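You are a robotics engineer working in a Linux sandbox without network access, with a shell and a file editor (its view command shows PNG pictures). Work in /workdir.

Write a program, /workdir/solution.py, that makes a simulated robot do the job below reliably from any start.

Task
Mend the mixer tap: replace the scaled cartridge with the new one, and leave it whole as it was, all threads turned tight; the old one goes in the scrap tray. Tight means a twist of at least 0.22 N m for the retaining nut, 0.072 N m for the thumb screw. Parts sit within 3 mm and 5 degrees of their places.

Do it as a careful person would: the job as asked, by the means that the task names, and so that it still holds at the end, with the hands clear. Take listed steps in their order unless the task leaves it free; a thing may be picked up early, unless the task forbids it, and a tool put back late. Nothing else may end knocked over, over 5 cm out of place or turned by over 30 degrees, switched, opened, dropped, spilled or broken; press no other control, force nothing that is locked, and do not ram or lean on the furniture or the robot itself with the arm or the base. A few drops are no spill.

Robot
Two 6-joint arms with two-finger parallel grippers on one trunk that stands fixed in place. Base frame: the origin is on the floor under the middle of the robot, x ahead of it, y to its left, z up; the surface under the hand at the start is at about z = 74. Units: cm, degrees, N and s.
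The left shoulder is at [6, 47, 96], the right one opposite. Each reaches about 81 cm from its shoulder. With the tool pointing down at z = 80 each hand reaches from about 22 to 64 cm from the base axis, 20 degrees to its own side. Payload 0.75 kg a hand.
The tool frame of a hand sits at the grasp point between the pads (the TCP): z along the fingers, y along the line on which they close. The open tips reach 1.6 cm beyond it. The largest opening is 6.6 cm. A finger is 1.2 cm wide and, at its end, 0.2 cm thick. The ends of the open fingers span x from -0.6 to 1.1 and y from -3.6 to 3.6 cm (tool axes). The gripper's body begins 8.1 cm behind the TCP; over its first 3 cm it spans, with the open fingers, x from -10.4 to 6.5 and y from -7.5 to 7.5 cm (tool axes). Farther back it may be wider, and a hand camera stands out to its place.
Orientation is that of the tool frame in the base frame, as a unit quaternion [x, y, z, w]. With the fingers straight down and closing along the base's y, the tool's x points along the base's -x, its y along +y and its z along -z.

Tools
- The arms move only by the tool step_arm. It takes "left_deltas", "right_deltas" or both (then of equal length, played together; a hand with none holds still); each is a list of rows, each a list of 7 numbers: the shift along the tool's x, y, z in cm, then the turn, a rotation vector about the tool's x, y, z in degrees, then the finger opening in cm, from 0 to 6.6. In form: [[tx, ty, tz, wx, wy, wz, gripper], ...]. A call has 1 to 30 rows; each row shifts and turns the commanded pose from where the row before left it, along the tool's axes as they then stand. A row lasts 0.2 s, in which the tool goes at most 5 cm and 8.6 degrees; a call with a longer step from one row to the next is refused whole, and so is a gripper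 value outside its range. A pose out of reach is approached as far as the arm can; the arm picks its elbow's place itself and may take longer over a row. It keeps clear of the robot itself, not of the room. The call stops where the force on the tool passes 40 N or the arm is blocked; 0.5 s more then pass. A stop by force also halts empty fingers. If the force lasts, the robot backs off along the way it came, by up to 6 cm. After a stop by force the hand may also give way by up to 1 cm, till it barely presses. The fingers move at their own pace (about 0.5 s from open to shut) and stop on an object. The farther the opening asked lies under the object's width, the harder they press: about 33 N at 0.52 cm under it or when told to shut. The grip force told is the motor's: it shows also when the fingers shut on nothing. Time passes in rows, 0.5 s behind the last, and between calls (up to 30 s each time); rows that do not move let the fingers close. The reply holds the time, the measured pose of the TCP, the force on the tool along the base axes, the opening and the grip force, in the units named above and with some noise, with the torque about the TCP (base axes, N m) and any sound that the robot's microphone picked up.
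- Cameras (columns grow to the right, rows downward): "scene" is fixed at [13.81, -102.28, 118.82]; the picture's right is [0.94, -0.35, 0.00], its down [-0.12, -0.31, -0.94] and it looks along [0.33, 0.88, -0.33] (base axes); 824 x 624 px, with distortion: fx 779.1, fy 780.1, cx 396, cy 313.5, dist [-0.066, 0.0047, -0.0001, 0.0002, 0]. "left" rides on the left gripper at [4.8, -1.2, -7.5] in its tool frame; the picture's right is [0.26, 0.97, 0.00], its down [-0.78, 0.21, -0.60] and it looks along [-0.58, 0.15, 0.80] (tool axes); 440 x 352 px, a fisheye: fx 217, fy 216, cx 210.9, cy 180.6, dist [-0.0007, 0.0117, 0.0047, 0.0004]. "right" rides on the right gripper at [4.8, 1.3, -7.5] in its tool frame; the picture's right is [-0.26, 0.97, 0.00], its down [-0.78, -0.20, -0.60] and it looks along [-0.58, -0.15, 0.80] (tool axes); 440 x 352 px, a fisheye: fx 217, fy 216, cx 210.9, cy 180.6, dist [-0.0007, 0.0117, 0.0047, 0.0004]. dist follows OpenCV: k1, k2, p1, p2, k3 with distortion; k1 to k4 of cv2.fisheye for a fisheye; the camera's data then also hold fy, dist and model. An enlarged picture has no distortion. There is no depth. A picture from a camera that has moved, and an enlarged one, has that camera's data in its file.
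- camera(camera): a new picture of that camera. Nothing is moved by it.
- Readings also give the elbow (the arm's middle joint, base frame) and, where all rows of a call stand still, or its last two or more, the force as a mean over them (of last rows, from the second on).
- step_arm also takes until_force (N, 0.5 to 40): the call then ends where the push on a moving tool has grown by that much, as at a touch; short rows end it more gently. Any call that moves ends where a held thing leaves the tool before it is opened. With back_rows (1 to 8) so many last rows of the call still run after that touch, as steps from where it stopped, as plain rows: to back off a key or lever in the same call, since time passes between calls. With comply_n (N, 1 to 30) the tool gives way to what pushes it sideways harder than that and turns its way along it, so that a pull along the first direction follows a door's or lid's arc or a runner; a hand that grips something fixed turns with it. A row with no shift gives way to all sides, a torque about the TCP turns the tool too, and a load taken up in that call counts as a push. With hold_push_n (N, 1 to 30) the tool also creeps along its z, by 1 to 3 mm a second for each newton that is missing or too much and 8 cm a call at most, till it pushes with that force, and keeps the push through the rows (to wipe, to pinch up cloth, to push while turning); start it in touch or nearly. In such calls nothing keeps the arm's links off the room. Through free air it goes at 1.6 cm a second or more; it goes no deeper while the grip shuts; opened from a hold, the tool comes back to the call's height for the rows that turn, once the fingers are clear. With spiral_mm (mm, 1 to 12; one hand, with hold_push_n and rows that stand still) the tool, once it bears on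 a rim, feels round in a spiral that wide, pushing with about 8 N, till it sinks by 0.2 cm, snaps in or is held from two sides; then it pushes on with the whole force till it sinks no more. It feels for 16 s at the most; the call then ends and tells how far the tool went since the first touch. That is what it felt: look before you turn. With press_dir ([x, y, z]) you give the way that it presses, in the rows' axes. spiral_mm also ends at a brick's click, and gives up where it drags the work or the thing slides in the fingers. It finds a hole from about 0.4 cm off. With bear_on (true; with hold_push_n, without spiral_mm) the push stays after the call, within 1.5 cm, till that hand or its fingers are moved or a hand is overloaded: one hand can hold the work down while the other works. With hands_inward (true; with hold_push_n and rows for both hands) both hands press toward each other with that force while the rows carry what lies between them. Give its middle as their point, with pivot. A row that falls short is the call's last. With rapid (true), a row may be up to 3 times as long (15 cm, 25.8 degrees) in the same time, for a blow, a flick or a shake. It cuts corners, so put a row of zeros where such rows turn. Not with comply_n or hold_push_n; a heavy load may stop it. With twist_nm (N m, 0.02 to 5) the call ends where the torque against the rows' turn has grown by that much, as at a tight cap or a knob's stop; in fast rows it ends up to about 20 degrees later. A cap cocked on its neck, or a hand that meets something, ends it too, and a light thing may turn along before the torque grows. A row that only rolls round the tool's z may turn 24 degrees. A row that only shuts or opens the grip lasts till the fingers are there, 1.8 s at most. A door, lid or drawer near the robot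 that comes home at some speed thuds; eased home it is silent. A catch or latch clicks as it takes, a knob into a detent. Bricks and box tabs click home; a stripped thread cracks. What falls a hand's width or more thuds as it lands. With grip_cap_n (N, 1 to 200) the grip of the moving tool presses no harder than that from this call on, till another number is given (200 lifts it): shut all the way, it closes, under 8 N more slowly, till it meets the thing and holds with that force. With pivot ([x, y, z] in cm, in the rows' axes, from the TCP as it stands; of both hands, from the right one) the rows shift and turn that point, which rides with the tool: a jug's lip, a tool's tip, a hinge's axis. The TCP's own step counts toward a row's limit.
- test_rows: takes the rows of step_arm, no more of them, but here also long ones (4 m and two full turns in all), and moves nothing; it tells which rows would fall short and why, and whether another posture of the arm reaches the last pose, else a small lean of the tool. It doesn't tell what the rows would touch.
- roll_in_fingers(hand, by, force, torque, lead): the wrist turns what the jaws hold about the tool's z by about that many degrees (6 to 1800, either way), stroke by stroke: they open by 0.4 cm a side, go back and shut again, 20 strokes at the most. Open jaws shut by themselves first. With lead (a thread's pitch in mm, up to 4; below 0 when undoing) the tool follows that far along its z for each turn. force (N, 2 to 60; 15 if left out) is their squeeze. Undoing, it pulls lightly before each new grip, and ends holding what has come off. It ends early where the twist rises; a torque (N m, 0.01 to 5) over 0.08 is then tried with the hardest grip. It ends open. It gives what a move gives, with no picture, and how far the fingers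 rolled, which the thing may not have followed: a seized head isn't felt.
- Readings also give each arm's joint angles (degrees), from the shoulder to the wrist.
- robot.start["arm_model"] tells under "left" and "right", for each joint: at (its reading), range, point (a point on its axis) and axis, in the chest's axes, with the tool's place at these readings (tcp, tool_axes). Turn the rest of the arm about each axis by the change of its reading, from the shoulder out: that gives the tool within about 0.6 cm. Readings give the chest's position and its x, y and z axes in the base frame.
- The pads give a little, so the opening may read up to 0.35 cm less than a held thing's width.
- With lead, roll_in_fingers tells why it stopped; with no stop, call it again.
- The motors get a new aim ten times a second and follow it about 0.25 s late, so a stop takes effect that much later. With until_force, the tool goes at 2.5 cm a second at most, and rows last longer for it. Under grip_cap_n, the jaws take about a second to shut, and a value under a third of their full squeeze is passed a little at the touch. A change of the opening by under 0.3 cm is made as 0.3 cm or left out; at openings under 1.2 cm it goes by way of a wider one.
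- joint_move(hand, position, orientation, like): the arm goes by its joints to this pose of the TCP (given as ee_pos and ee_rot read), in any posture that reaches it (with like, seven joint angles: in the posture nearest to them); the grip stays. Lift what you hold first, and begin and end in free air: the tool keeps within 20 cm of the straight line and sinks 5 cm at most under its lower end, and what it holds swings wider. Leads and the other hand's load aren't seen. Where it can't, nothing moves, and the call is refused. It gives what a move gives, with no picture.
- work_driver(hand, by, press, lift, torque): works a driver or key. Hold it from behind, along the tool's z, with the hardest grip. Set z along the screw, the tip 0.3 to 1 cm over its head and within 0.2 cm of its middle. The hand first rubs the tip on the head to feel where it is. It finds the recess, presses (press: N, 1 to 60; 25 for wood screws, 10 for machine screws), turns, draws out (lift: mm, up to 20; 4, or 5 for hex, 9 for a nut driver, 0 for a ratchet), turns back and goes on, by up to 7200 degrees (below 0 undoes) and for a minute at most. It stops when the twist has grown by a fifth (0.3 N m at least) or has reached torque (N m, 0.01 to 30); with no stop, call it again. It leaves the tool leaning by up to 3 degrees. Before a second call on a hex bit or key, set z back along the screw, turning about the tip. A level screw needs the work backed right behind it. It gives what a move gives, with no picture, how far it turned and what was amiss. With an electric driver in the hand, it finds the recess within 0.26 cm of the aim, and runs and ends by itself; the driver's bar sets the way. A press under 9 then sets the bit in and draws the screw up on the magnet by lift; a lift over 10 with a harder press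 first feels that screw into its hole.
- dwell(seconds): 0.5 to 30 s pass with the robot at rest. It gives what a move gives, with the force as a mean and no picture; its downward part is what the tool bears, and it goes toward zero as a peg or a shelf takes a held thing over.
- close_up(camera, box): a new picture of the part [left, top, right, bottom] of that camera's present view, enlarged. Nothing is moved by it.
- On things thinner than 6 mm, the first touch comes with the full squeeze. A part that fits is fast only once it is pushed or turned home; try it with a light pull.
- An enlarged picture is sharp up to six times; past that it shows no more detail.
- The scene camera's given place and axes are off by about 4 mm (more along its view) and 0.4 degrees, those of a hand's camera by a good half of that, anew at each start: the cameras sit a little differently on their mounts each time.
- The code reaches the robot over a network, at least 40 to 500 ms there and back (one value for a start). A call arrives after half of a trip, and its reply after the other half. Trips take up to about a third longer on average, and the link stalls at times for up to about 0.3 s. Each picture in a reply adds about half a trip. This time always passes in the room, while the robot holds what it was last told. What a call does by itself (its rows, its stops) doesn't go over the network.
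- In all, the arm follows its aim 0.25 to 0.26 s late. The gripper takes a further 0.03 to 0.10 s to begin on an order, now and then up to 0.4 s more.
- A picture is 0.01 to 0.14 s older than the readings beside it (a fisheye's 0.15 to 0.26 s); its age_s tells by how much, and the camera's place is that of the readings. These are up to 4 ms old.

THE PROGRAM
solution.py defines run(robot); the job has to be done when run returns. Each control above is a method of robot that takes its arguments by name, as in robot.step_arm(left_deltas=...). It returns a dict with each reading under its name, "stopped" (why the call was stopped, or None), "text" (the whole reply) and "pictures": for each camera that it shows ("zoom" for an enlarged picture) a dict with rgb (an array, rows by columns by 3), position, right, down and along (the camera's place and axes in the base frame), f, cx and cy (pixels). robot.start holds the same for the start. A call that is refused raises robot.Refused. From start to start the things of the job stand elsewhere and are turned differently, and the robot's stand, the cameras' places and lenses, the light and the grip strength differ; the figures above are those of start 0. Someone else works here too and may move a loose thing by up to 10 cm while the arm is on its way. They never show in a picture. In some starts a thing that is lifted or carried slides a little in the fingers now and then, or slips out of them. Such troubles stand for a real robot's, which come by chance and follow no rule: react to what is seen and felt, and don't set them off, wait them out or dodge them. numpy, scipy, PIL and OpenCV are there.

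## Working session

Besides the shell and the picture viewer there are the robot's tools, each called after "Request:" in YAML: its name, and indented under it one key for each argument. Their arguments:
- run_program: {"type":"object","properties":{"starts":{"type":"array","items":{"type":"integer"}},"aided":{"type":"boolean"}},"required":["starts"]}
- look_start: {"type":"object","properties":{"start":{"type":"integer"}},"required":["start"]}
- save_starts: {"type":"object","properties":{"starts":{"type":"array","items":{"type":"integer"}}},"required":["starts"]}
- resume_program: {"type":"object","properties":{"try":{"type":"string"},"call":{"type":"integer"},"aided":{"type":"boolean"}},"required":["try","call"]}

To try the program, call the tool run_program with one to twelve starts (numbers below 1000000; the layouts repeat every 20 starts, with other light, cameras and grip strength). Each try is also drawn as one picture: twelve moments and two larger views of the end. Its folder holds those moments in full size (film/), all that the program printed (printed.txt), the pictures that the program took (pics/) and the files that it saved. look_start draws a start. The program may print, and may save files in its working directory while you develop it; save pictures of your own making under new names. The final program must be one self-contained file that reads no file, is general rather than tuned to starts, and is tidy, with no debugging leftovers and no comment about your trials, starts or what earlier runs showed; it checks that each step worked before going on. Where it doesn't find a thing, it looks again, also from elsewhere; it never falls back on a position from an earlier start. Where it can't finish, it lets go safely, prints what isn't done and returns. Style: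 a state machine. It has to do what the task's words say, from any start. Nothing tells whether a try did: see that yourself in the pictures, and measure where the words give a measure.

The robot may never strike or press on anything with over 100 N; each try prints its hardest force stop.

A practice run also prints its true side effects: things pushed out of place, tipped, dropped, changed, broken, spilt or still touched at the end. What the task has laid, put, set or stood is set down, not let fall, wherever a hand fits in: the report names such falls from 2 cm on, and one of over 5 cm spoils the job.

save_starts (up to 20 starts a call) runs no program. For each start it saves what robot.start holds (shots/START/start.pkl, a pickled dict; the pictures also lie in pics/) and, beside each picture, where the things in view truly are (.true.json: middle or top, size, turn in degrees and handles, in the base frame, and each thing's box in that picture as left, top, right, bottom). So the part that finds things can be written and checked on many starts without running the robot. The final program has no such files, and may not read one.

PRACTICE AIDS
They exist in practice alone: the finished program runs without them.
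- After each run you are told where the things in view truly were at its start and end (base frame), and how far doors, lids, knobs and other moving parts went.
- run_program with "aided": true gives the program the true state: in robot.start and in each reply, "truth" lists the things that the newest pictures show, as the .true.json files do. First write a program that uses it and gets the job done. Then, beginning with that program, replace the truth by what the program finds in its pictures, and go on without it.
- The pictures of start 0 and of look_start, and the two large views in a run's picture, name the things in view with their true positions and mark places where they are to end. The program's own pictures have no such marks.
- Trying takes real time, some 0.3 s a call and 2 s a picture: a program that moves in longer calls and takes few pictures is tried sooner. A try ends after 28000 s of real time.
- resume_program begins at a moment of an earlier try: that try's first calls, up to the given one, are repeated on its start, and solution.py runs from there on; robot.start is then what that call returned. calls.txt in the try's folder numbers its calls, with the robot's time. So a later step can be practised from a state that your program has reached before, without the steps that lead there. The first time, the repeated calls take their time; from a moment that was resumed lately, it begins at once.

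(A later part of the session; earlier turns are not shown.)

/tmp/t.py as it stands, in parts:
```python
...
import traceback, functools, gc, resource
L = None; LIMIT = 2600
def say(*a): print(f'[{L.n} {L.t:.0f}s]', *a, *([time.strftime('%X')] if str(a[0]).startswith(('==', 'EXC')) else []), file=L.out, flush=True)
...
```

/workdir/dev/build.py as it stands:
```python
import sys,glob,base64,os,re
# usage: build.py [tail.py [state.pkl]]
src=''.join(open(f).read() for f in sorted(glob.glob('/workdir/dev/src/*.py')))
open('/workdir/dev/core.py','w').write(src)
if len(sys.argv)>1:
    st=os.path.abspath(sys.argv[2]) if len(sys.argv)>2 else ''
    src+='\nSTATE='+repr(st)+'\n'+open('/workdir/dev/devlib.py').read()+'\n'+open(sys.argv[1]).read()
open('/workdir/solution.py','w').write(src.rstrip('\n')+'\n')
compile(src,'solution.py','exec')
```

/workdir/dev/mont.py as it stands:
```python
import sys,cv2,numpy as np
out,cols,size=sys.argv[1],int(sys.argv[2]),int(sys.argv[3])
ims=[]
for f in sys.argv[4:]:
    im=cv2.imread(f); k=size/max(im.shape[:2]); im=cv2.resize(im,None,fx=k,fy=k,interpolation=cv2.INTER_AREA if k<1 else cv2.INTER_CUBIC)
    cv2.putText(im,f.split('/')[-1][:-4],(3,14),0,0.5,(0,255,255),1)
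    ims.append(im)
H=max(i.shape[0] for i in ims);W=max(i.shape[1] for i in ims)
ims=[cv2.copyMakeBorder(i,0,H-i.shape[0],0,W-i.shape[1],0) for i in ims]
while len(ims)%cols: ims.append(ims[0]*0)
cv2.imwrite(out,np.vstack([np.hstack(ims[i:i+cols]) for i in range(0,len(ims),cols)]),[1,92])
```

Request:
run_program:
  starts: [124,125,126,127,128,129,130,131,132,133,134,135]
  aided: false

```text
start 124: the program ran to its end; ended at 1034 s after 684 calls; force stops 0; side effects: none; picture: runs/037_start124/film.png
truly, at the start (base frame, cm): mixer body middle [37.9, -12.7, 80.7], turned -132.0 degrees; new cartridge middle [44.9, -57.7, 77.7], turned -94.0 degrees; mixer lever middle [36.9, -11.8, 90.7], turned -132.0 degrees; dome shroud middle [39.4, -14.0, 87.8], turned -132.0 degrees; screw cover middle [39.4, -14.0, 92.2], turned -132.0 degrees; scrap top [35.8, 18.0, 74.4], turned -105.0 degrees; scrap tray middle [35.8, 18.0, 75.5], turned -105.0 degrees
truly, at the end (base frame, cm): mixer body middle [37.9, -12.8, 80.7], turned -132.0 degrees; mixer lever middle [37.0, -11.8, 90.7], turned -133.0 degrees; dome shroud middle [39.4, -14.1, 87.8], turned -133.0 degrees; screw cover middle [39.4, -14.1, 92.2], turned -136.0 degrees; scaled cartridge middle [35.8, 16.4, 77.7], turned -136.0 degrees; scrap top [35.8, 18.0, 74.4], turned -105.0 degrees; brown parts tray middle [37.8, -49.1, 74.8], turned -95.0 degrees; scrap tray middle [35.8, 18.0, 75.5], turned -105.0 degrees

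start 125: the program ran to its end; ended at 1129 s after 691 calls; force stops 0; side effects: none; picture: runs/037_start125/film.png
truly, at the start (base frame, cm): mixer body middle [42.7, -7.4, 80.7], turned -175.0 degrees; new cartridge middle [44.7, -59.0, 77.7], turned -100.0 degrees; mixer lever middle [42.5, -6.0, 90.7], turned -175.0 degrees; dome shroud middle [42.9, -9.4, 87.8], turned -175.0 degrees; screw cover middle [42.9, -9.4, 92.2], turned -175.0 degrees; scrap top [36.2, 16.2, 74.4], turned -87.0 degrees; scrap tray middle [36.2, 16.2, 75.5], turned -87.0 degrees; tap leaflet middle [66.3, -18.2, 87.3], turned -94.0 degrees
truly, at the end (base frame, cm): mixer body middle [42.7, -7.5, 80.7], turned -175.0 degrees; mixer lever middle [42.6, -6.1, 90.7], turned -176.0 degrees; dome shroud middle [42.9, -9.4, 87.8], turned -176.0 degrees; screw cover middle [42.9, -9.4, 92.2], turned -177.0 degrees; scaled cartridge middle [36.2, 14.7, 77.7], turned -136.0 degrees; scrap top [36.2, 16.2, 74.4], turned -87.0 degrees; brown parts tray middle [38.5, -49.6, 74.8], turned -101.0 degrees; scrap tray middle [36.2, 16.2, 75.5], turned -87.0 degrees

start 126: the program ran to its end; ended at 1026 s after 673 calls; force stops 0; side effects: none; picture: runs/037_start126/film.png
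truly, at the start (base frame, cm): mixer body middle [37.5, -9.4, 80.7], turned -142.0 degrees; new cartridge middle [44.3, -52.3, 77.7], turned -107.0 degrees; mixer lever middle [36.7, -8.3, 90.7], turned -142.0 degrees; dome shroud middle [38.7, -10.9, 87.8], turned -142.0 degrees; screw cover middle [38.7, -10.9, 92.2], turned -142.0 degrees; scrap top [34.4, 20.6, 74.4], turned -94.0 degrees; scrap tray middle [34.4, 20.6, 75.5], turned -94.0 degrees; brown parts tray middle [38.9, -42.3, 74.8], turned -107.0 degrees; tap leaflet middle [68.3, -14.9, 87.3], turned -89.0 degrees
truly, at the end (base frame, cm): mixer body middle [37.5, -9.4, 80.7], turned -142.0 degrees; mixer lever middle [36.7, -8.3, 90.7], turned -142.0 degrees; dome shroud middle [38.7, -10.9, 87.8], turned -141.0 degrees; screw cover middle [38.7, -10.9, 92.2], turned -145.0 degrees; scaled cartridge middle [34.3, 19.2, 77.7], turned -133.0 degrees; scrap top [34.4, 20.6, 74.4], turned -94.0 degrees; brown parts tray middle [39.0, -42.3, 74.8], turned -107.0 degrees; scrap tray middle [34.4, 20.6, 75.5], turned -94.0 degrees

start 127: the program ran to its end; ended at 1080 s after 716 calls; force stops 0; side effects: none; picture: runs/037_start127/film.png
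truly, at the start (base frame, cm): mixer body middle [44.1, -7.9, 80.7], turned -153.0 degrees; new cartridge middle [43.8, -47.0, 77.7], turned -98.0 degrees; mixer lever middle [43.4, -6.7, 90.7], turned -153.0 degrees; dome shroud middle [44.9, -9.7, 87.8], turned -153.0 degrees; screw cover middle [44.9, -9.7, 92.2], turned -153.0 degrees; scrap top [36.3, 25.1, 74.4], turned -100.0 degrees; scrap tray middle [36.3, 25.1, 75.5], turned -100.0 degrees; brown parts tray middle [37.1, -37.9, 74.8], turned -98.0 degrees
truly, at the end (base frame, cm): mixer body middle [44.1, -7.9, 80.7], turned -153.0 degrees; new cartridge middle [45.0, -9.7, 87.7], turned -154.0 degrees; mixer lever middle [43.6, -6.7, 90.7], turned -154.0 degrees; dome shroud middle [45.0, -9.7, 87.8], turned -155.0 degrees; screw cover middle [45.0, -9.7, 92.2], turned -155.0 degrees; scaled cartridge middle [36.2, 23.6, 77.7], turned -126.0 degrees; scrap top [36.3, 25.1, 74.4], turned -100.0 degrees; brown parts tray middle [37.2, -37.9, 74.8], turned -99.0 degrees; scrap tray middle [36.3, 25.1, 75.5], turned -100.0 degrees

start 128: the program ran to its end; ended at 1185 s after 761 calls; force stops 0; side effects: none; picture: runs/037_start128/film.png
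truly, at the start (base frame, cm): mixer body middle [37.8, -6.8, 80.7], turned -124.0 degrees; new cartridge middle [50.3, -53.6, 77.7], turned -86.0 degrees; mixer lever middle [36.6, -6.0, 90.7], turned -124.0 degrees; dome shroud middle [39.4, -7.9, 87.8], turned -124.0 degrees; screw cover middle [39.4, -7.9, 92.2], turned -124.0 degrees; scrap top [35.2, 20.3, 74.4], turned -80.0 degrees; scrap tray middle [35.2, 20.3, 75.5], turned -80.0 degrees; brown parts tray middle [41.8, -46.1, 74.8], turned -86.0 degrees; tap leaflet middle [71.8, -13.1, 87.3], turned -80.0 degrees
truly, at the end (base frame, cm): mixer body middle [37.8, -6.8, 80.7], turned -124.0 degrees; mixer lever middle [36.7, -6.0, 90.7], turned -125.0 degrees; dome shroud middle [39.4, -7.9, 87.8], turned -125.0 degrees; screw cover middle [39.4, -7.9, 92.2], turned -122.0 degrees; scaled cartridge middle [35.5, 18.7, 77.7], turned -134.0 degrees; scrap top [35.2, 20.2, 74.4], turned -80.0 degrees; scrap tray middle [35.2, 20.2, 75.5], turned -80.0 degrees; brown parts tray middle [42.0, -46.0, 74.8], turned -87.0 degrees

start 129: the program ran to its end; ended at 1148 s after 687 calls; force stops 0; side effects: none; picture: runs/037_start129/film.png
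truly, at the start (base frame, cm): mixer body middle [37.3, -11.9, 80.7], turned -160.0 degrees; new cartridge middle [51.8, -50.9, 77.7], turned -91.0 degrees; mixer lever middle [36.9, -10.6, 90.7], turned -160.0 degrees; dome shroud middle [38.0, -13.7, 87.8], turned -160.0 degrees; screw cover middle [38.0, -13.7, 92.2], turned -160.0 degrees; scrap top [38.2, 26.3, 74.4], turned -73.0 degrees; brown parts tray middle [43.9, -42.7, 74.8], turned -91.0 degrees; scrap tray middle [38.2, 26.3, 75.5], turned -73.0 degrees
truly, at the end (base frame, cm): mixer body middle [37.4, -11.9, 80.7], turned -160.0 degrees; mixer lever middle [36.9, -10.6, 90.7], turned -160.0 degrees; dome shroud middle [38.0, -13.7, 87.8], turned -159.0 degrees; screw cover middle [38.0, -13.7, 92.2], turned -161.0 degrees; scaled cartridge middle [38.7, 24.9, 77.7], turned -121.0 degrees; scrap top [38.2, 26.3, 74.4], turned -73.0 degrees; scrap tray middle [38.2, 26.3, 75.5], turned -73.0 degrees; brown parts tray middle [44.2, -42.6, 74.8], turned -91.0 degrees

start 130: the program ran to its end; ended at 1074 s after 677 calls; force stops 0; side effects: none; picture: runs/037_start130/film.png
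truly, at the start (base frame, cm): mixer body middle [35.1, -4.1, 80.7], turned -118.0 degrees; new cartridge middle [52.6, -51.1, 77.7], turned -93.0 degrees; mixer lever middle [33.9, -3.5, 90.7], turned -118.0 degrees; dome shroud middle [36.8, -5.1, 87.8], turned -118.0 degrees; screw cover middle [36.8, -5.1, 92.2], turned -118.0 degrees; scrap top [40.2, 20.1, 74.4], turned -75.0 degrees; scrap tray middle [40.2, 20.1, 75.5], turned -75.0 degrees
truly, at the end (base frame, cm): mixer body middle [35.1, -4.2, 80.7], turned -118.0 degrees; mixer lever middle [34.0, -3.5, 90.7], turned -118.0 degrees; dome shroud middle [36.8, -5.1, 87.8], turned -119.0 degrees; screw cover middle [36.8, -5.1, 92.2], turned -119.0 degrees; scaled cartridge middle [40.5, 18.7, 77.7], turned -128.0 degrees; scrap top [40.2, 20.1, 74.4], turned -75.0 degrees; scrap tray middle [40.2, 20.1, 75.5], turned -75.0 degrees; brown parts tray middle [45.1, -42.7, 74.8], turned -93.0 degrees

start 131: the program ran to its end; ended at 1086 s after 657 calls; force stops 0; side effects: none; picture: runs/037_start131/film.png
truly, at the start (base frame, cm): mixer body middle [38.2, -19.8, 80.7], turned -87.0 degrees; new cartridge middle [50.5, -59.2, 77.7], turned -99.0 degrees; mixer lever middle [36.8, -19.8, 90.7], turned -87.0 degrees; dome shroud middle [40.2, -19.7, 87.8], turned -87.0 degrees; screw cover middle [40.2, -19.7, 92.2], turned -87.0 degrees; scrap top [39.0, 18.0, 74.4], turned -74.0 degrees
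truly, at the end (base frame, cm): mixer body middle [38.2, -19.8, 80.7], turned -88.0 degrees; mixer lever middle [36.9, -19.8, 90.7], turned -88.0 degrees; dome shroud middle [40.2, -19.7, 87.8], turned -86.0 degrees; screw cover middle [40.2, -19.7, 92.2], turned -82.0 degrees; scaled cartridge middle [39.2, 16.6, 77.7], turned -131.0 degrees; scrap top [39.0, 18.0, 74.4], turned -74.0 degrees; scrap tray middle [39.0, 18.0, 75.5], turned -74.0 degrees; brown parts tray middle [44.2, -50.0, 74.8], turned -100.0 degrees

start 132: the program ran to its end; ended at 1350 s after 509 calls; force stops 0; side effects: none; picture: runs/037_start132/film.png
truly, at the start (base frame, cm): mixer body middle [34.5, -15.4, 80.7], turned -158.0 degrees; new cartridge middle [47.6, -51.1, 77.7], turned -75.0 degrees; mixer lever middle [34.0, -14.1, 90.7], turned -158.0 degrees; dome shroud middle [35.3, -17.2, 87.8], turned -158.0 degrees; screw cover middle [35.3, -17.2, 92.2], turned -158.0 degrees; scrap top [37.7, 20.2, 74.4], turned -71.0 degrees; scrap tray middle [37.7, 20.2, 75.5], turned -71.0 degrees
truly, at the end (base frame, cm): mixer body middle [34.5, -15.4, 80.7], turned -158.0 degrees; new cartridge middle [47.7, -51.1, 77.7], turned -75.0 degrees; mixer lever middle [34.9, -49.2, 75.9], turned -177.0 degrees; retaining nut middle [30.1, -39.5, 75.2], turned 110.0 degrees; dome shroud middle [43.1, -42.4, 75.7], turned -179.0 degrees; thumb screw middle [43.9, -35.0, 75.6], turned 79.0 degrees; screw cover middle [36.2, -39.5, 75.1], turned -179.0 degrees; scaled cartridge middle [36.9, 20.0, 76.5], turned 140.0 degrees; scrap top [37.7, 20.2, 74.4], turned -71.0 degrees; brown parts tray middle [37.9, -45.5, 74.8], turned -75.0 degrees; scrap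 tray middle [37.7, 20.2, 75.5], turned -71.0 degrees
hand_over: the old left the fingers
scrap: the old on its side is not where it was
retrieve: the old was not found
retrieve: the old was not found
retrieve: the old was not found
retrieve: the old was not found
Not done: the old cartridge is not in the scrap tray; not fitted: new, nut, dome, lever, screw, cover

start 133: the program ran to its end; ended at 1095 s after 753 calls; force stops 0; side effects: none; picture: runs/037_start133/film.png
truly, at the start (base frame, cm): mixer body middle [37.5, 0.1, 80.7], turned -161.0 degrees; new cartridge middle [54.6, -45.4, 77.7], turned -79.0 degrees; mixer lever middle [37.1, 1.4, 90.7], turned -161.0 degrees; dome shroud middle [38.2, -1.8, 87.8], turned -161.0 degrees; screw cover middle [38.2, -1.8, 92.2], turned -161.0 degrees; scrap top [39.7, 27.8, 74.4], turned -111.0 degrees; scrap tray middle [39.7, 27.8, 75.5], turned -111.0 degrees; brown parts tray middle [45.2, -39.1, 74.8], turned -79.0 degrees
truly, at the end (base frame, cm): mixer body middle [37.5, 0.0, 80.7], turned -161.0 degrees; mixer lever middle [37.1, 1.2, 90.7], turned -161.0 degrees; dome shroud middle [38.2, -1.9, 87.8], turned -162.0 degrees; screw cover middle [38.2, -1.9, 92.2], turned -162.0 degrees; scaled cartridge middle [39.3, 26.4, 77.7], turned -120.0 degrees; scrap top [39.7, 27.8, 74.4], turned -111.0 degrees; scrap tray middle [39.7, 27.8, 75.5], turned -111.0 degrees; brown parts tray middle [45.4, -39.0, 74.8], turned -79.0 degrees

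start 134: the program ran to its end; ended at 1032 s after 714 calls; force stops 0; side effects: none; picture: runs/037_start134/film.png
truly, at the start (base frame, cm): mixer body middle [33.5, 2.2, 80.7], turned -136.0 degrees; new cartridge middle [46.2, -38.6, 77.7], turned -101.0 degrees; mixer lever middle [32.5, 3.2, 90.7], turned -136.0 degrees; dome shroud middle [34.8, 0.8, 87.8], turned -136.0 degrees; screw cover middle [34.8, 0.8, 92.2], turned -136.0 degrees; scrap top [37.7, 30.1, 74.4], turned -106.0 degrees; scrap tray middle [37.7, 30.1, 75.5], turned -106.0 degrees; brown parts tray middle [39.8, -29.2, 74.8], turned -101.0 degrees
truly, at the end (base frame, cm): mixer body middle [33.5, 2.1, 80.7], turned -136.0 degrees; new cartridge middle [34.8, 0.7, 87.7], turned -136.0 degrees; mixer lever middle [32.6, 3.1, 90.7], turned -136.0 degrees; dome shroud middle [34.8, 0.7, 87.8], turned -136.0 degrees; screw cover middle [34.8, 0.7, 92.2], turned -135.0 degrees; scaled cartridge middle [37.5, 28.9, 77.7], turned -115.0 degrees; scrap top [37.8, 30.1, 74.4], turned -106.0 degrees; scrap tray middle [37.8, 30.1, 75.5], turned -106.0 degrees; brown parts tray middle [39.8, -29.2, 74.8], turned -101.0 degrees

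start 135: the program ran to its end; ended at 1944 s after 923 calls; force stops 0; side effects: none; picture: runs/037_start135/film.png
truly, at the start (base frame, cm): mixer body middle [32.8, -17.8, 80.7], turned -102.0 degrees; new cartridge middle [50.0, -55.1, 77.7], turned -82.0 degrees; mixer lever middle [31.4, -17.6, 90.7], turned -102.0 degrees; dome shroud middle [34.7, -18.2, 87.8], turned -102.0 degrees; screw cover middle [34.7, -18.2, 92.2], turned -102.0 degrees; scrap top [35.8, 16.8, 74.4], turned -102.0 degrees; scrap tray middle [35.8, 16.8, 75.5], turned -102.0 degrees
truly, at the end (base frame, cm): mixer body middle [32.7, -17.9, 80.7], turned -101.0 degrees; new cartridge middle [50.0, -55.1, 77.7], turned -82.0 degrees; mixer lever middle [42.7, -45.0, 75.9], turned 179.0 degrees; retaining nut middle [34.7, -47.1, 75.2], turned 168.0 degrees; dome shroud middle [38.7, -54.4, 75.7], turned 180.0 degrees; thumb screw middle [48.4, -38.7, 75.6], turned 133.0 degrees; screw cover middle [37.3, -42.7, 75.1], turned 180.0 degrees; scaled cartridge middle [31.2, -3.5, 77.3], turned -150.0 degrees; scrap top [35.8, 16.8, 74.4], turned -102.0 degrees; scrap tray middle [35.8, 16.8, 75.5], turned -102.0 degrees; brown parts tray middle [41.0, -48.3, 74.8], turned -82.0 degrees
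take_over: the old does not let the fingers round it
take_over: the old is not what the fingers shut on: that is 2.24 cm wide
take_over: the old does not let the fingers round it
take_over: the old is not what the fingers shut on: that is 2.26 cm wide
take_over: the old does not let the fingers round it
take_over: the old does not let the fingers round it
take_over: the old does not let the fingers round it
take_over: the old does not let the fingers round it
take_over: the old does not let the fingers round it
take_over: the old does not let the fingers round it
take_over: the old does not let the fingers round it
take_over: the old does not let the fingers round it
take_over: the old does not let the fingers round it
take_over: the old does not let the fingers round it
take_over: the old does not let the fingers round it
take_over: the old does not let the fingers round it
take_over: the old does not let the fingers round it
take_over: the old does not let the fingers round it
take_over: the old does not let the fingers round it
Not done: the old cartridge is not in the scrap tray; not fitted: new, nut, dome, lever, screw, cover
```

```bash
cd /workdir/runs; grep -n "" 037_start135/calls.txt | sed -n '255,345p' | awk -F: '{printf "%s; ", $2}'; echo; ls 037_start135/pics | grep png | tr '\n' ' '
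```

```text
255 409.4 s step_arm; 256 411.3 s step_arm; 257 411.4 s close_up; 258 416.6 s step_arm; 259 417.9 s step_arm; 260 423.1 s step_arm; 261 423.3 s close_up; 262 425.4 s step_arm; 263 425.6 s close_up; 264 437.8 s step_arm; 265 438.9 s step_arm; 266 439.9 s step_arm; 267 440.9 s step_arm; 268 441.7 s step_arm; 269 443.5 s step_arm; 270 444.6 s step_arm; 271 445.6 s step_arm; 272 446.6 s step_arm; 273 447.6 s step_arm; 274 448.6 s step_arm; 275 449.6 s step_arm; 276 450.6 s step_arm; 277 451.7 s step_arm; 278 452.7 s step_arm; 279 453.7 s step_arm; 280 454.7 s step_arm; 281 455.7 s step_arm; 282 456.7 s step_arm; 283 459.2 s step_arm; 284 464.4 s step_arm; 285 465.6 s step_arm; 286 470.4 s step_arm; 287 470.5 s close_up; 288 480.4 s step_arm; 289 483.8 s step_arm; 290 483.9 s close_up; 291 489.1 s step_arm; 292 489.2 s close_up; 293 506.2 s step_arm; 294 507.5 s step_arm; 295 512.7 s step_arm; 296 512.8 s close_up; 297 514.9 s step_arm; 298 515.0 s close_up; 299 526.0 s step_arm; 300 527.1 s step_arm; 301 528.1 s step_arm; 302 529.1 s step_arm; 303 530.1 s step_arm; 304 531.1 s step_arm; 305 532.1 s step_arm; 306 533.1 s step_arm; 307 534.9 s step_arm; 308 535.6 s step_arm; 309 536.6 s step_arm; 310 537.7 s step_arm; 311 538.7 s step_arm; 312 539.7 s step_arm; 313 540.7 s step_arm; 314 541.7 s step_arm; 315 542.7 s step_arm; 316 545.2 s step_arm; 317 550.4 s step_arm; 318 551.4 s step_arm; 319 556.0 s step_arm; 320 556.1 s close_up; 321 563.8 s step_arm; 322 567.1 s step_arm; 323 567.2 s close_up; 324 572.3 s step_arm; 325 572.4 s close_up; 326 587.4 s step_arm; 327 588.5 s step_arm; 328 593.7 s step_arm; 329 593.8 s close_up; 330 596.2 s step_arm; 331 596.3 s close_up; 332 606.5 s step_arm; 333 606.5 s close_up; 334 608.9 s step_arm; 335 610.0 s step_arm; 336 611.0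 s step_arm; 337 612.0 s step_arm; 338 612.8 s step_arm; 339 614.8 s step_arm; 340 615.8 s step_arm; 341 616.8 s step_arm; 342 617.9 s step_arm; 343 618.9 s step_arm; 344 619.9 s step_arm; 345 620.9 s step_arm; 
000_left.png 000_right.png 000_scene.png 004_zoom.png 007_zoom.png 008_zoom.png 011_zoom.png 012_zoom.png 016_zoom.png 017_zoom.png 020_zoom.png 021_zoom.png 023_left.png 027_right.png 028_zoom.png 032_zoom.png 033_zoom.png 042_zoom.png 045_zoom.png 046_zoom.png 049_zoom.png 059_zoom.png 062_zoom.png 063_zoom.png 075_zoom.png 088_zoom.png 097_zoom.png 106_zoom.png 117_zoom.png 121_zoom.png 122_zoom.png 123_zoom.png 125_zoom.png 147_zoom.png 150_zoom.png 151_zoom.png 161_zoom.png 163_zoom.png 164_zoom.png 166_zoom.png 176_zoom.png 179_zoom.png 180_zoom.png 194_zoom.png 196_zoom.png 197_zoom.png 200_zoom.png 208_zoom.png 211_zoom.png 212_zoom.png 223_zoom.png 230_zoom.png 242_zoom.png 252_zoom.png 256_zoom.png 257_zoom.png 259_zoom.png 268_zoom.png 271_zoom.png 272_zoom.png 282_zoom.png 285_zoom.png 295_zoom.png 300_zoom.png 302_zoom.png 328_zoom.png 331_zoom.png 333_zoom.png 338_zoom.png 340_zoom.png 363_zoom.png 367_zoom.png 369_zoom.png 374_zoom.png 376_zoom.png 378_zoom.png 403_zoom.png 406_zoom.png 408_zoom.png 413_zoom.png 415_zoom.png 433_zoom.png 436_zoom.png 438_zoom.png 443_zoom.png 445_zoom.png 469_zoom.png 472_zoom.png 474_zoom.png 479_zoom.png 481_zoom.png 483_zoom.png 511_zoom.png 514_zoom.png 516_zoom.png 520_zoom.png 522_zoom.png 525_zoom.png 546_zoom.png 549_zoom.png 552_zoom.png 556_zoom.png 558_zoom.png 560_zoom.png 581_zoom.png 584_zoom.png 586_zoom.png 590_zoom.png 593_zoom.png 617_zoom.png 620_zoom.png 623_zoom.png 627_zoom.png 629_zoom.png 631_zoom.png 653_zoom.png 656_zoom.png 658_zoom.png 662_zoom.png 664_zoom.png 687_zoom.png 690_zoom.png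 692_zoom.png 696_zoom.png 698_zoom.png 701_zoom.png 725_zoom.png 728_zoom.png 730_zoom.png 734_zoom.png 736_zoom.png 739_zoom.png 759_zoom.png 762_zoom.png 764_zoom.png 768_zoom.png 770_zoom.png 773_zoom.png 796_zoom.png 799_zoom.png 801_zoom.png 805_zoom.png 807_zoom.png 810_zoom.png 836_zoom.png 839_zoom.png 841_zoom.png 845_zoom.png 847_zoom.png 872_zoom.png 875_zoom.png 877_zoom.png 881_zoom.png 883_zoom.png 908_zoom.png 911_zoom.png 913_zoom.png 917_zoom.png 919_zoom.png 946_zoom.png 949_zoom.png 951_zoom.png 955_zoom.png 957_zoom.png 
```

View /workdir/runs/037_start135/film.png

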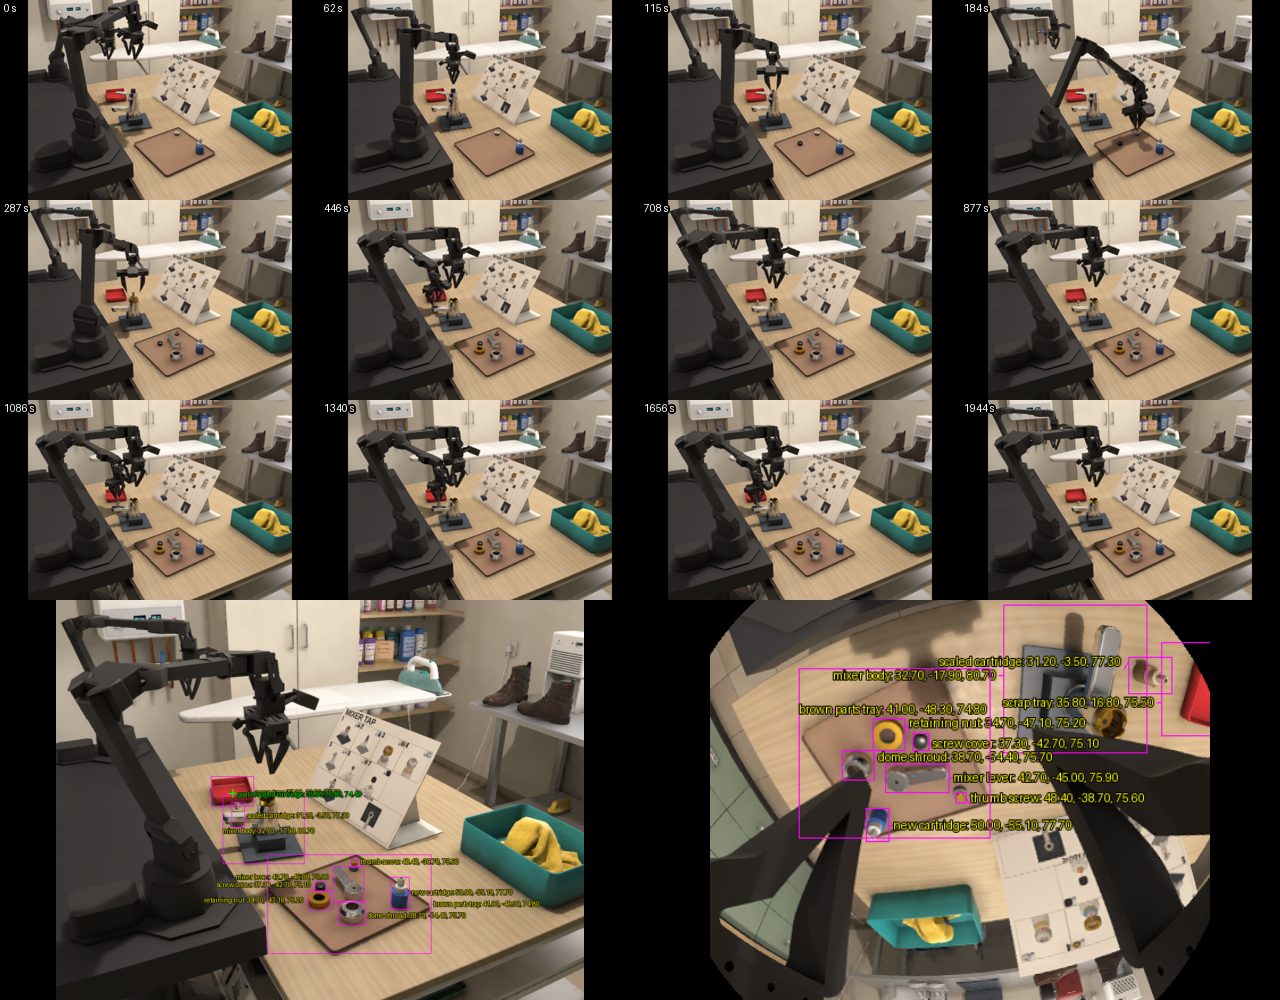

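View /workdir/runs/037_start132/film.png

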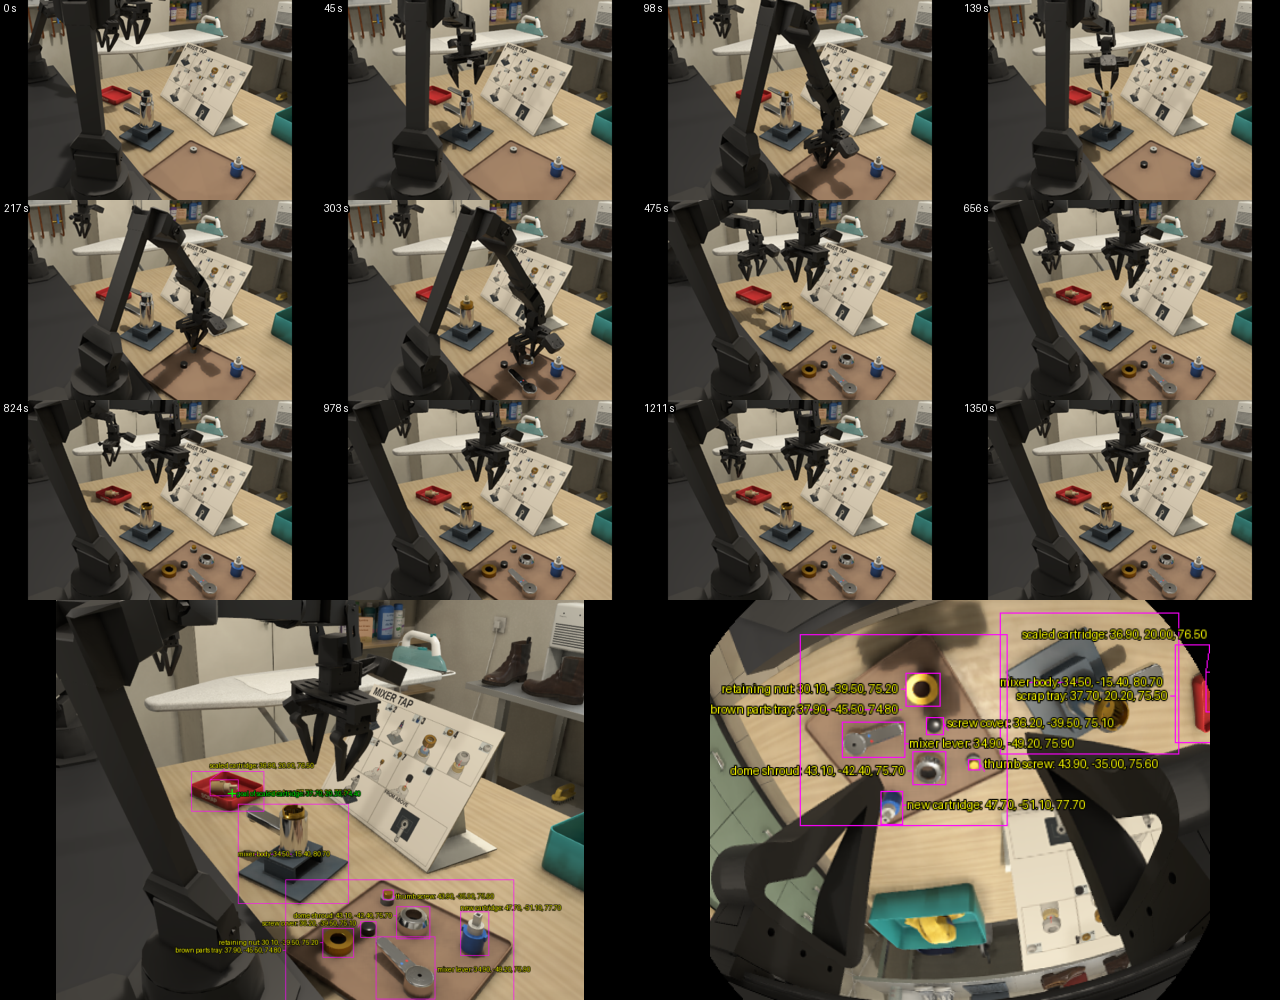

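```bash
cd /workdir/runs/037_start135/pics; python3 /workdir/dev/mont.py /tmp/m.jpg 5 320 282_zoom.png 285_zoom.png 295_zoom.png 300_zoom.png 302_zoom.png 328_zoom.png 331_zoom.png 333_zoom.png 338_zoom.png 340_zoom.png 363_zoom.png 367_zoom.png 369_zoom.png 374_zoom.png 376_zoom.png; cd ../../037_start132/pics; ls | grep png | tail -95 | tr '\n' ' '
```

```text
177_zoom.png 186_zoom.png 189_zoom.png 190_zoom.png 192_zoom.png 201_zoom.png 203_zoom.png 204_zoom.png 213_zoom.png 223_zoom.png 232_zoom.png 245_zoom.png 248_zoom.png 249_zoom.png 252_zoom.png 261_zoom.png 263_zoom.png 264_zoom.png 275_zoom.png 290_zoom.png 294_zoom.png 296_zoom.png 301_zoom.png 303_zoom.png 316_zoom.png 318_zoom.png 319_zoom.png 320_zoom.png 322_zoom.png 323_zoom.png 332_zoom.png 344_zoom.png 347_zoom.png 351_zoom.png 354_zoom.png 357_zoom.png 361_zoom.png 363_zoom.png 365_zoom.png 368_zoom.png 370_zoom.png 373_zoom.png 377_zoom.png 379_zoom.png 381_zoom.png 383_zoom.png 386_zoom.png 389_zoom.png 392_zoom.png 395_zoom.png 399_zoom.png 402_zoom.png 415_zoom.png 418_zoom.png 421_zoom.png 424_zoom.png 427_zoom.png 431_zoom.png 434_zoom.png 436_zoom.png 438_zoom.png 440_zoom.png 443_zoom.png 447_zoom.png 450_zoom.png 453_zoom.png 457_zoom.png 460_zoom.png 468_zoom.png 472_zoom.png 475_zoom.png 478_zoom.png 481_zoom.png 484_zoom.png 487_zoom.png 491_zoom.png 494_zoom.png 497_zoom.png 500_zoom.png 513_zoom.png 516_zoom.png 519_zoom.png 522_zoom.png 525_zoom.png 528_zoom.png 531_zoom.png 533_zoom.png 535_zoom.png 537_zoom.png 540_zoom.png 544_zoom.png 547_zoom.png 550_zoom.png 553_zoom.png 556_zoom.png 
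```

View /tmp/m.jpg

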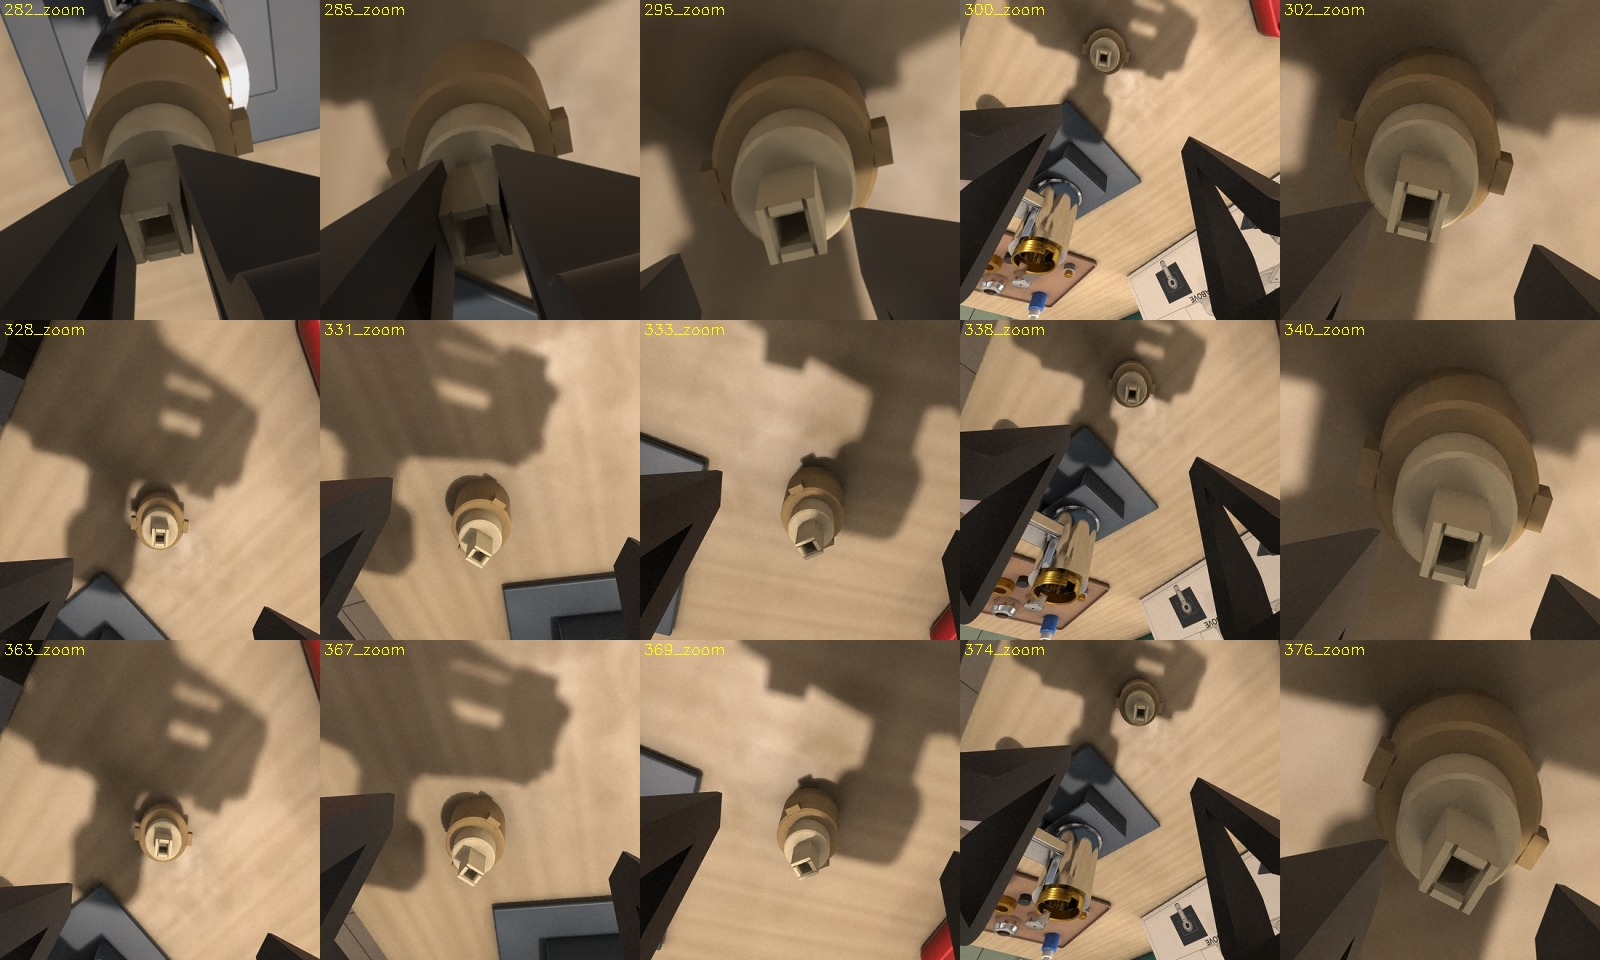

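```bash
cd /workdir; cp solution.py dev/solution_037.py; sed 's/LIMIT = 2600/LIMIT = 760/' dev/tail.py > /tmp/t.py; python3 dev/build.py /tmp/t.py; cd runs/037_start132/pics; python3 /workdir/dev/mont.py /tmp/m.jpg 6 270 275_zoom.png 290_zoom.png 294_zoom.png 296_zoom.png 301_zoom.png 303_zoom.png 316_zoom.png 318_zoom.png 319_zoom.png 320_zoom.png 322_zoom.png 323_zoom.png 332_zoom.png 344_zoom.png 347_zoom.png 351_zoom.png 354_zoom.png 357_zoom.png 361_zoom.png 363_zoom.png 365_zoom.png 368_zoom.png 370_zoom.png 373_zoom.png
```

```text
(no output)
```

View /tmp/m.jpg

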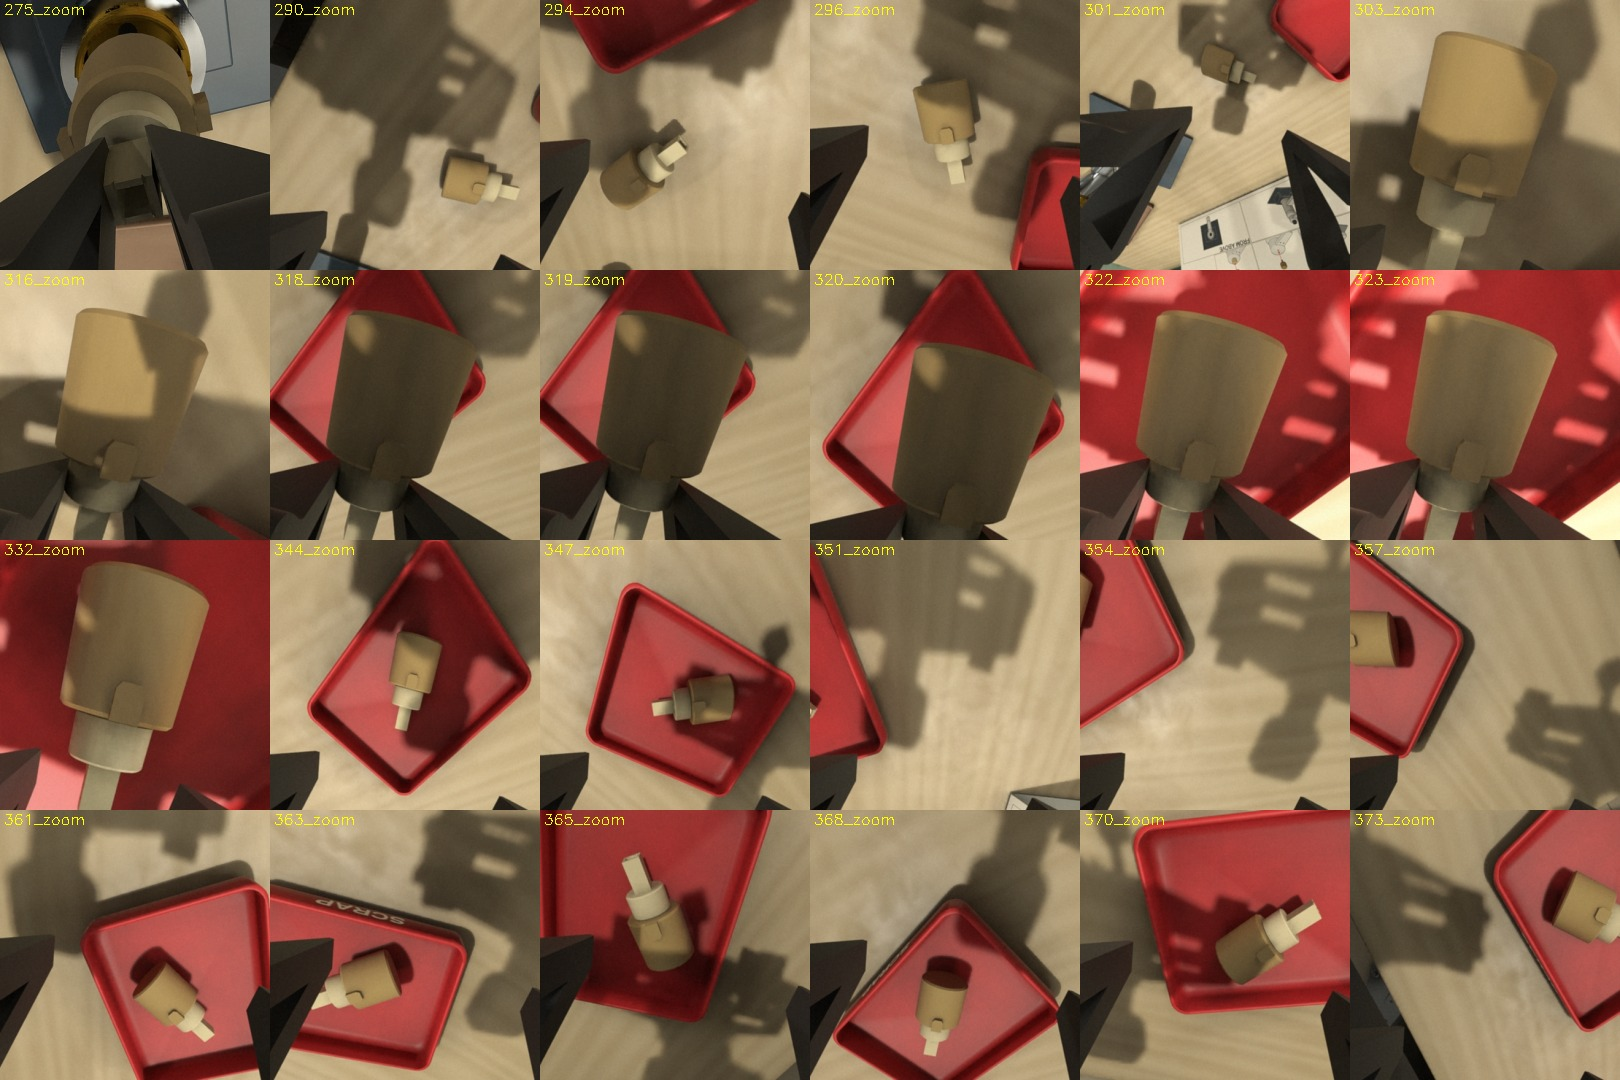

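Request:
run_program:
  starts: [132,135]
  aided: true

```text
start 132: the program ran to its end; ended at 769 s after 412 calls; force stops 0; side effects: none; picture: runs/038_start132/film.png
truly, at the start (base frame, cm): mixer body middle [34.5, -15.4, 80.7], turned -158.0 degrees; new cartridge middle [47.6, -51.1, 77.7], turned -75.0 degrees; mixer lever middle [34.0, -14.1, 90.7], turned -158.0 degrees; dome shroud middle [35.3, -17.2, 87.8], turned -158.0 degrees; screw cover middle [35.3, -17.2, 92.2], turned -158.0 degrees; scrap top [37.7, 20.2, 74.4], turned -71.0 degrees; scrap tray middle [37.7, 20.2, 75.5], turned -71.0 degrees
truly, at the end (base frame, cm): mixer body middle [34.6, -15.4, 80.7], turned -158.0 degrees; new cartridge middle [35.3, -17.2, 87.7], turned -157.0 degrees; mixer lever middle [34.9, -49.3, 75.9], turned -178.0 degrees; retaining nut middle [35.3, -17.2, 87.3], turned -130.0 degrees; dome shroud middle [43.2, -42.4, 75.7], turned -180.0 degrees; thumb screw middle [44.0, -35.0, 75.6], turned 75.0 degrees; screw cover middle [36.2, -39.4, 75.1], turned 180.0 degrees; scaled cartridge middle [38.2, 18.8, 77.7], turned -130.0 degrees; scrap top [37.7, 20.2, 74.4], turned -71.0 degrees; tap leaflet middle [67.3, -11.7, 87.3], turned -94.0 degrees; brown parts tray middle [37.9, -45.4, 74.8], turned -75.0 degrees; scrap tray middle [37.7, 20.2, 75.5], turned -71.0 degrees
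dev time limit
end 412 ['new', 'nut']

start 135: the program ran to its end; ended at 760 s after 402 calls; force stops 0; side effects: mx worn is still touched; picture: runs/038_start135/film.png
truly, at the start (base frame, cm): mixer body middle [32.8, -17.8, 80.7], turned -102.0 degrees; new cartridge middle [50.0, -55.1, 77.7], turned -82.0 degrees; mixer lever middle [31.4, -17.6, 90.7], turned -102.0 degrees; dome shroud middle [34.7, -18.2, 87.8], turned -102.0 degrees; screw cover middle [34.7, -18.2, 92.2], turned -102.0 degrees; scrap top [35.8, 16.8, 74.4], turned -102.0 degrees; scrap tray middle [35.8, 16.8, 75.5], turned -102.0 degrees
truly, at the end (base frame, cm): mixer body middle [32.8, -17.9, 80.7], turned -102.0 degrees; new cartridge middle [50.2, -55.1, 77.7], turned -83.0 degrees; mixer lever middle [42.8, -44.6, 75.9], turned 178.0 degrees; retaining nut middle [34.9, -47.5, 75.2], turned 167.0 degrees; dome shroud middle [38.8, -54.2, 75.7], turned 179.0 degrees; thumb screw middle [48.7, -38.7, 75.6], turned 130.0 degrees; screw cover middle [38.6, -42.4, 75.1], turned 178.0 degrees; scaled cartridge middle [29.5, -2.9, 77.3], turned -152.0 degrees; scrap top [35.8, 16.8, 74.4], turned -102.0 degrees; scrap tray middle [35.8, 16.8, 75.5], turned -102.0 degrees; brown parts tray middle [41.3, -48.2, 74.8], turned -83.0 degrees; tap leaflet middle [68.5, -12.8, 87.3], turned -85.0 degrees; dispenser stand middle [31.3, -15.0, 48.4], turned -90.0 degrees
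take_over: the old does not let the fingers round it
take_over: the old does not let the fingers round it
take_over: the old does not let the fingers round it
take_over: the old does not let the fingers round it
take_over: the old does not let the fingers round it
dev time limit
end 402 []
```

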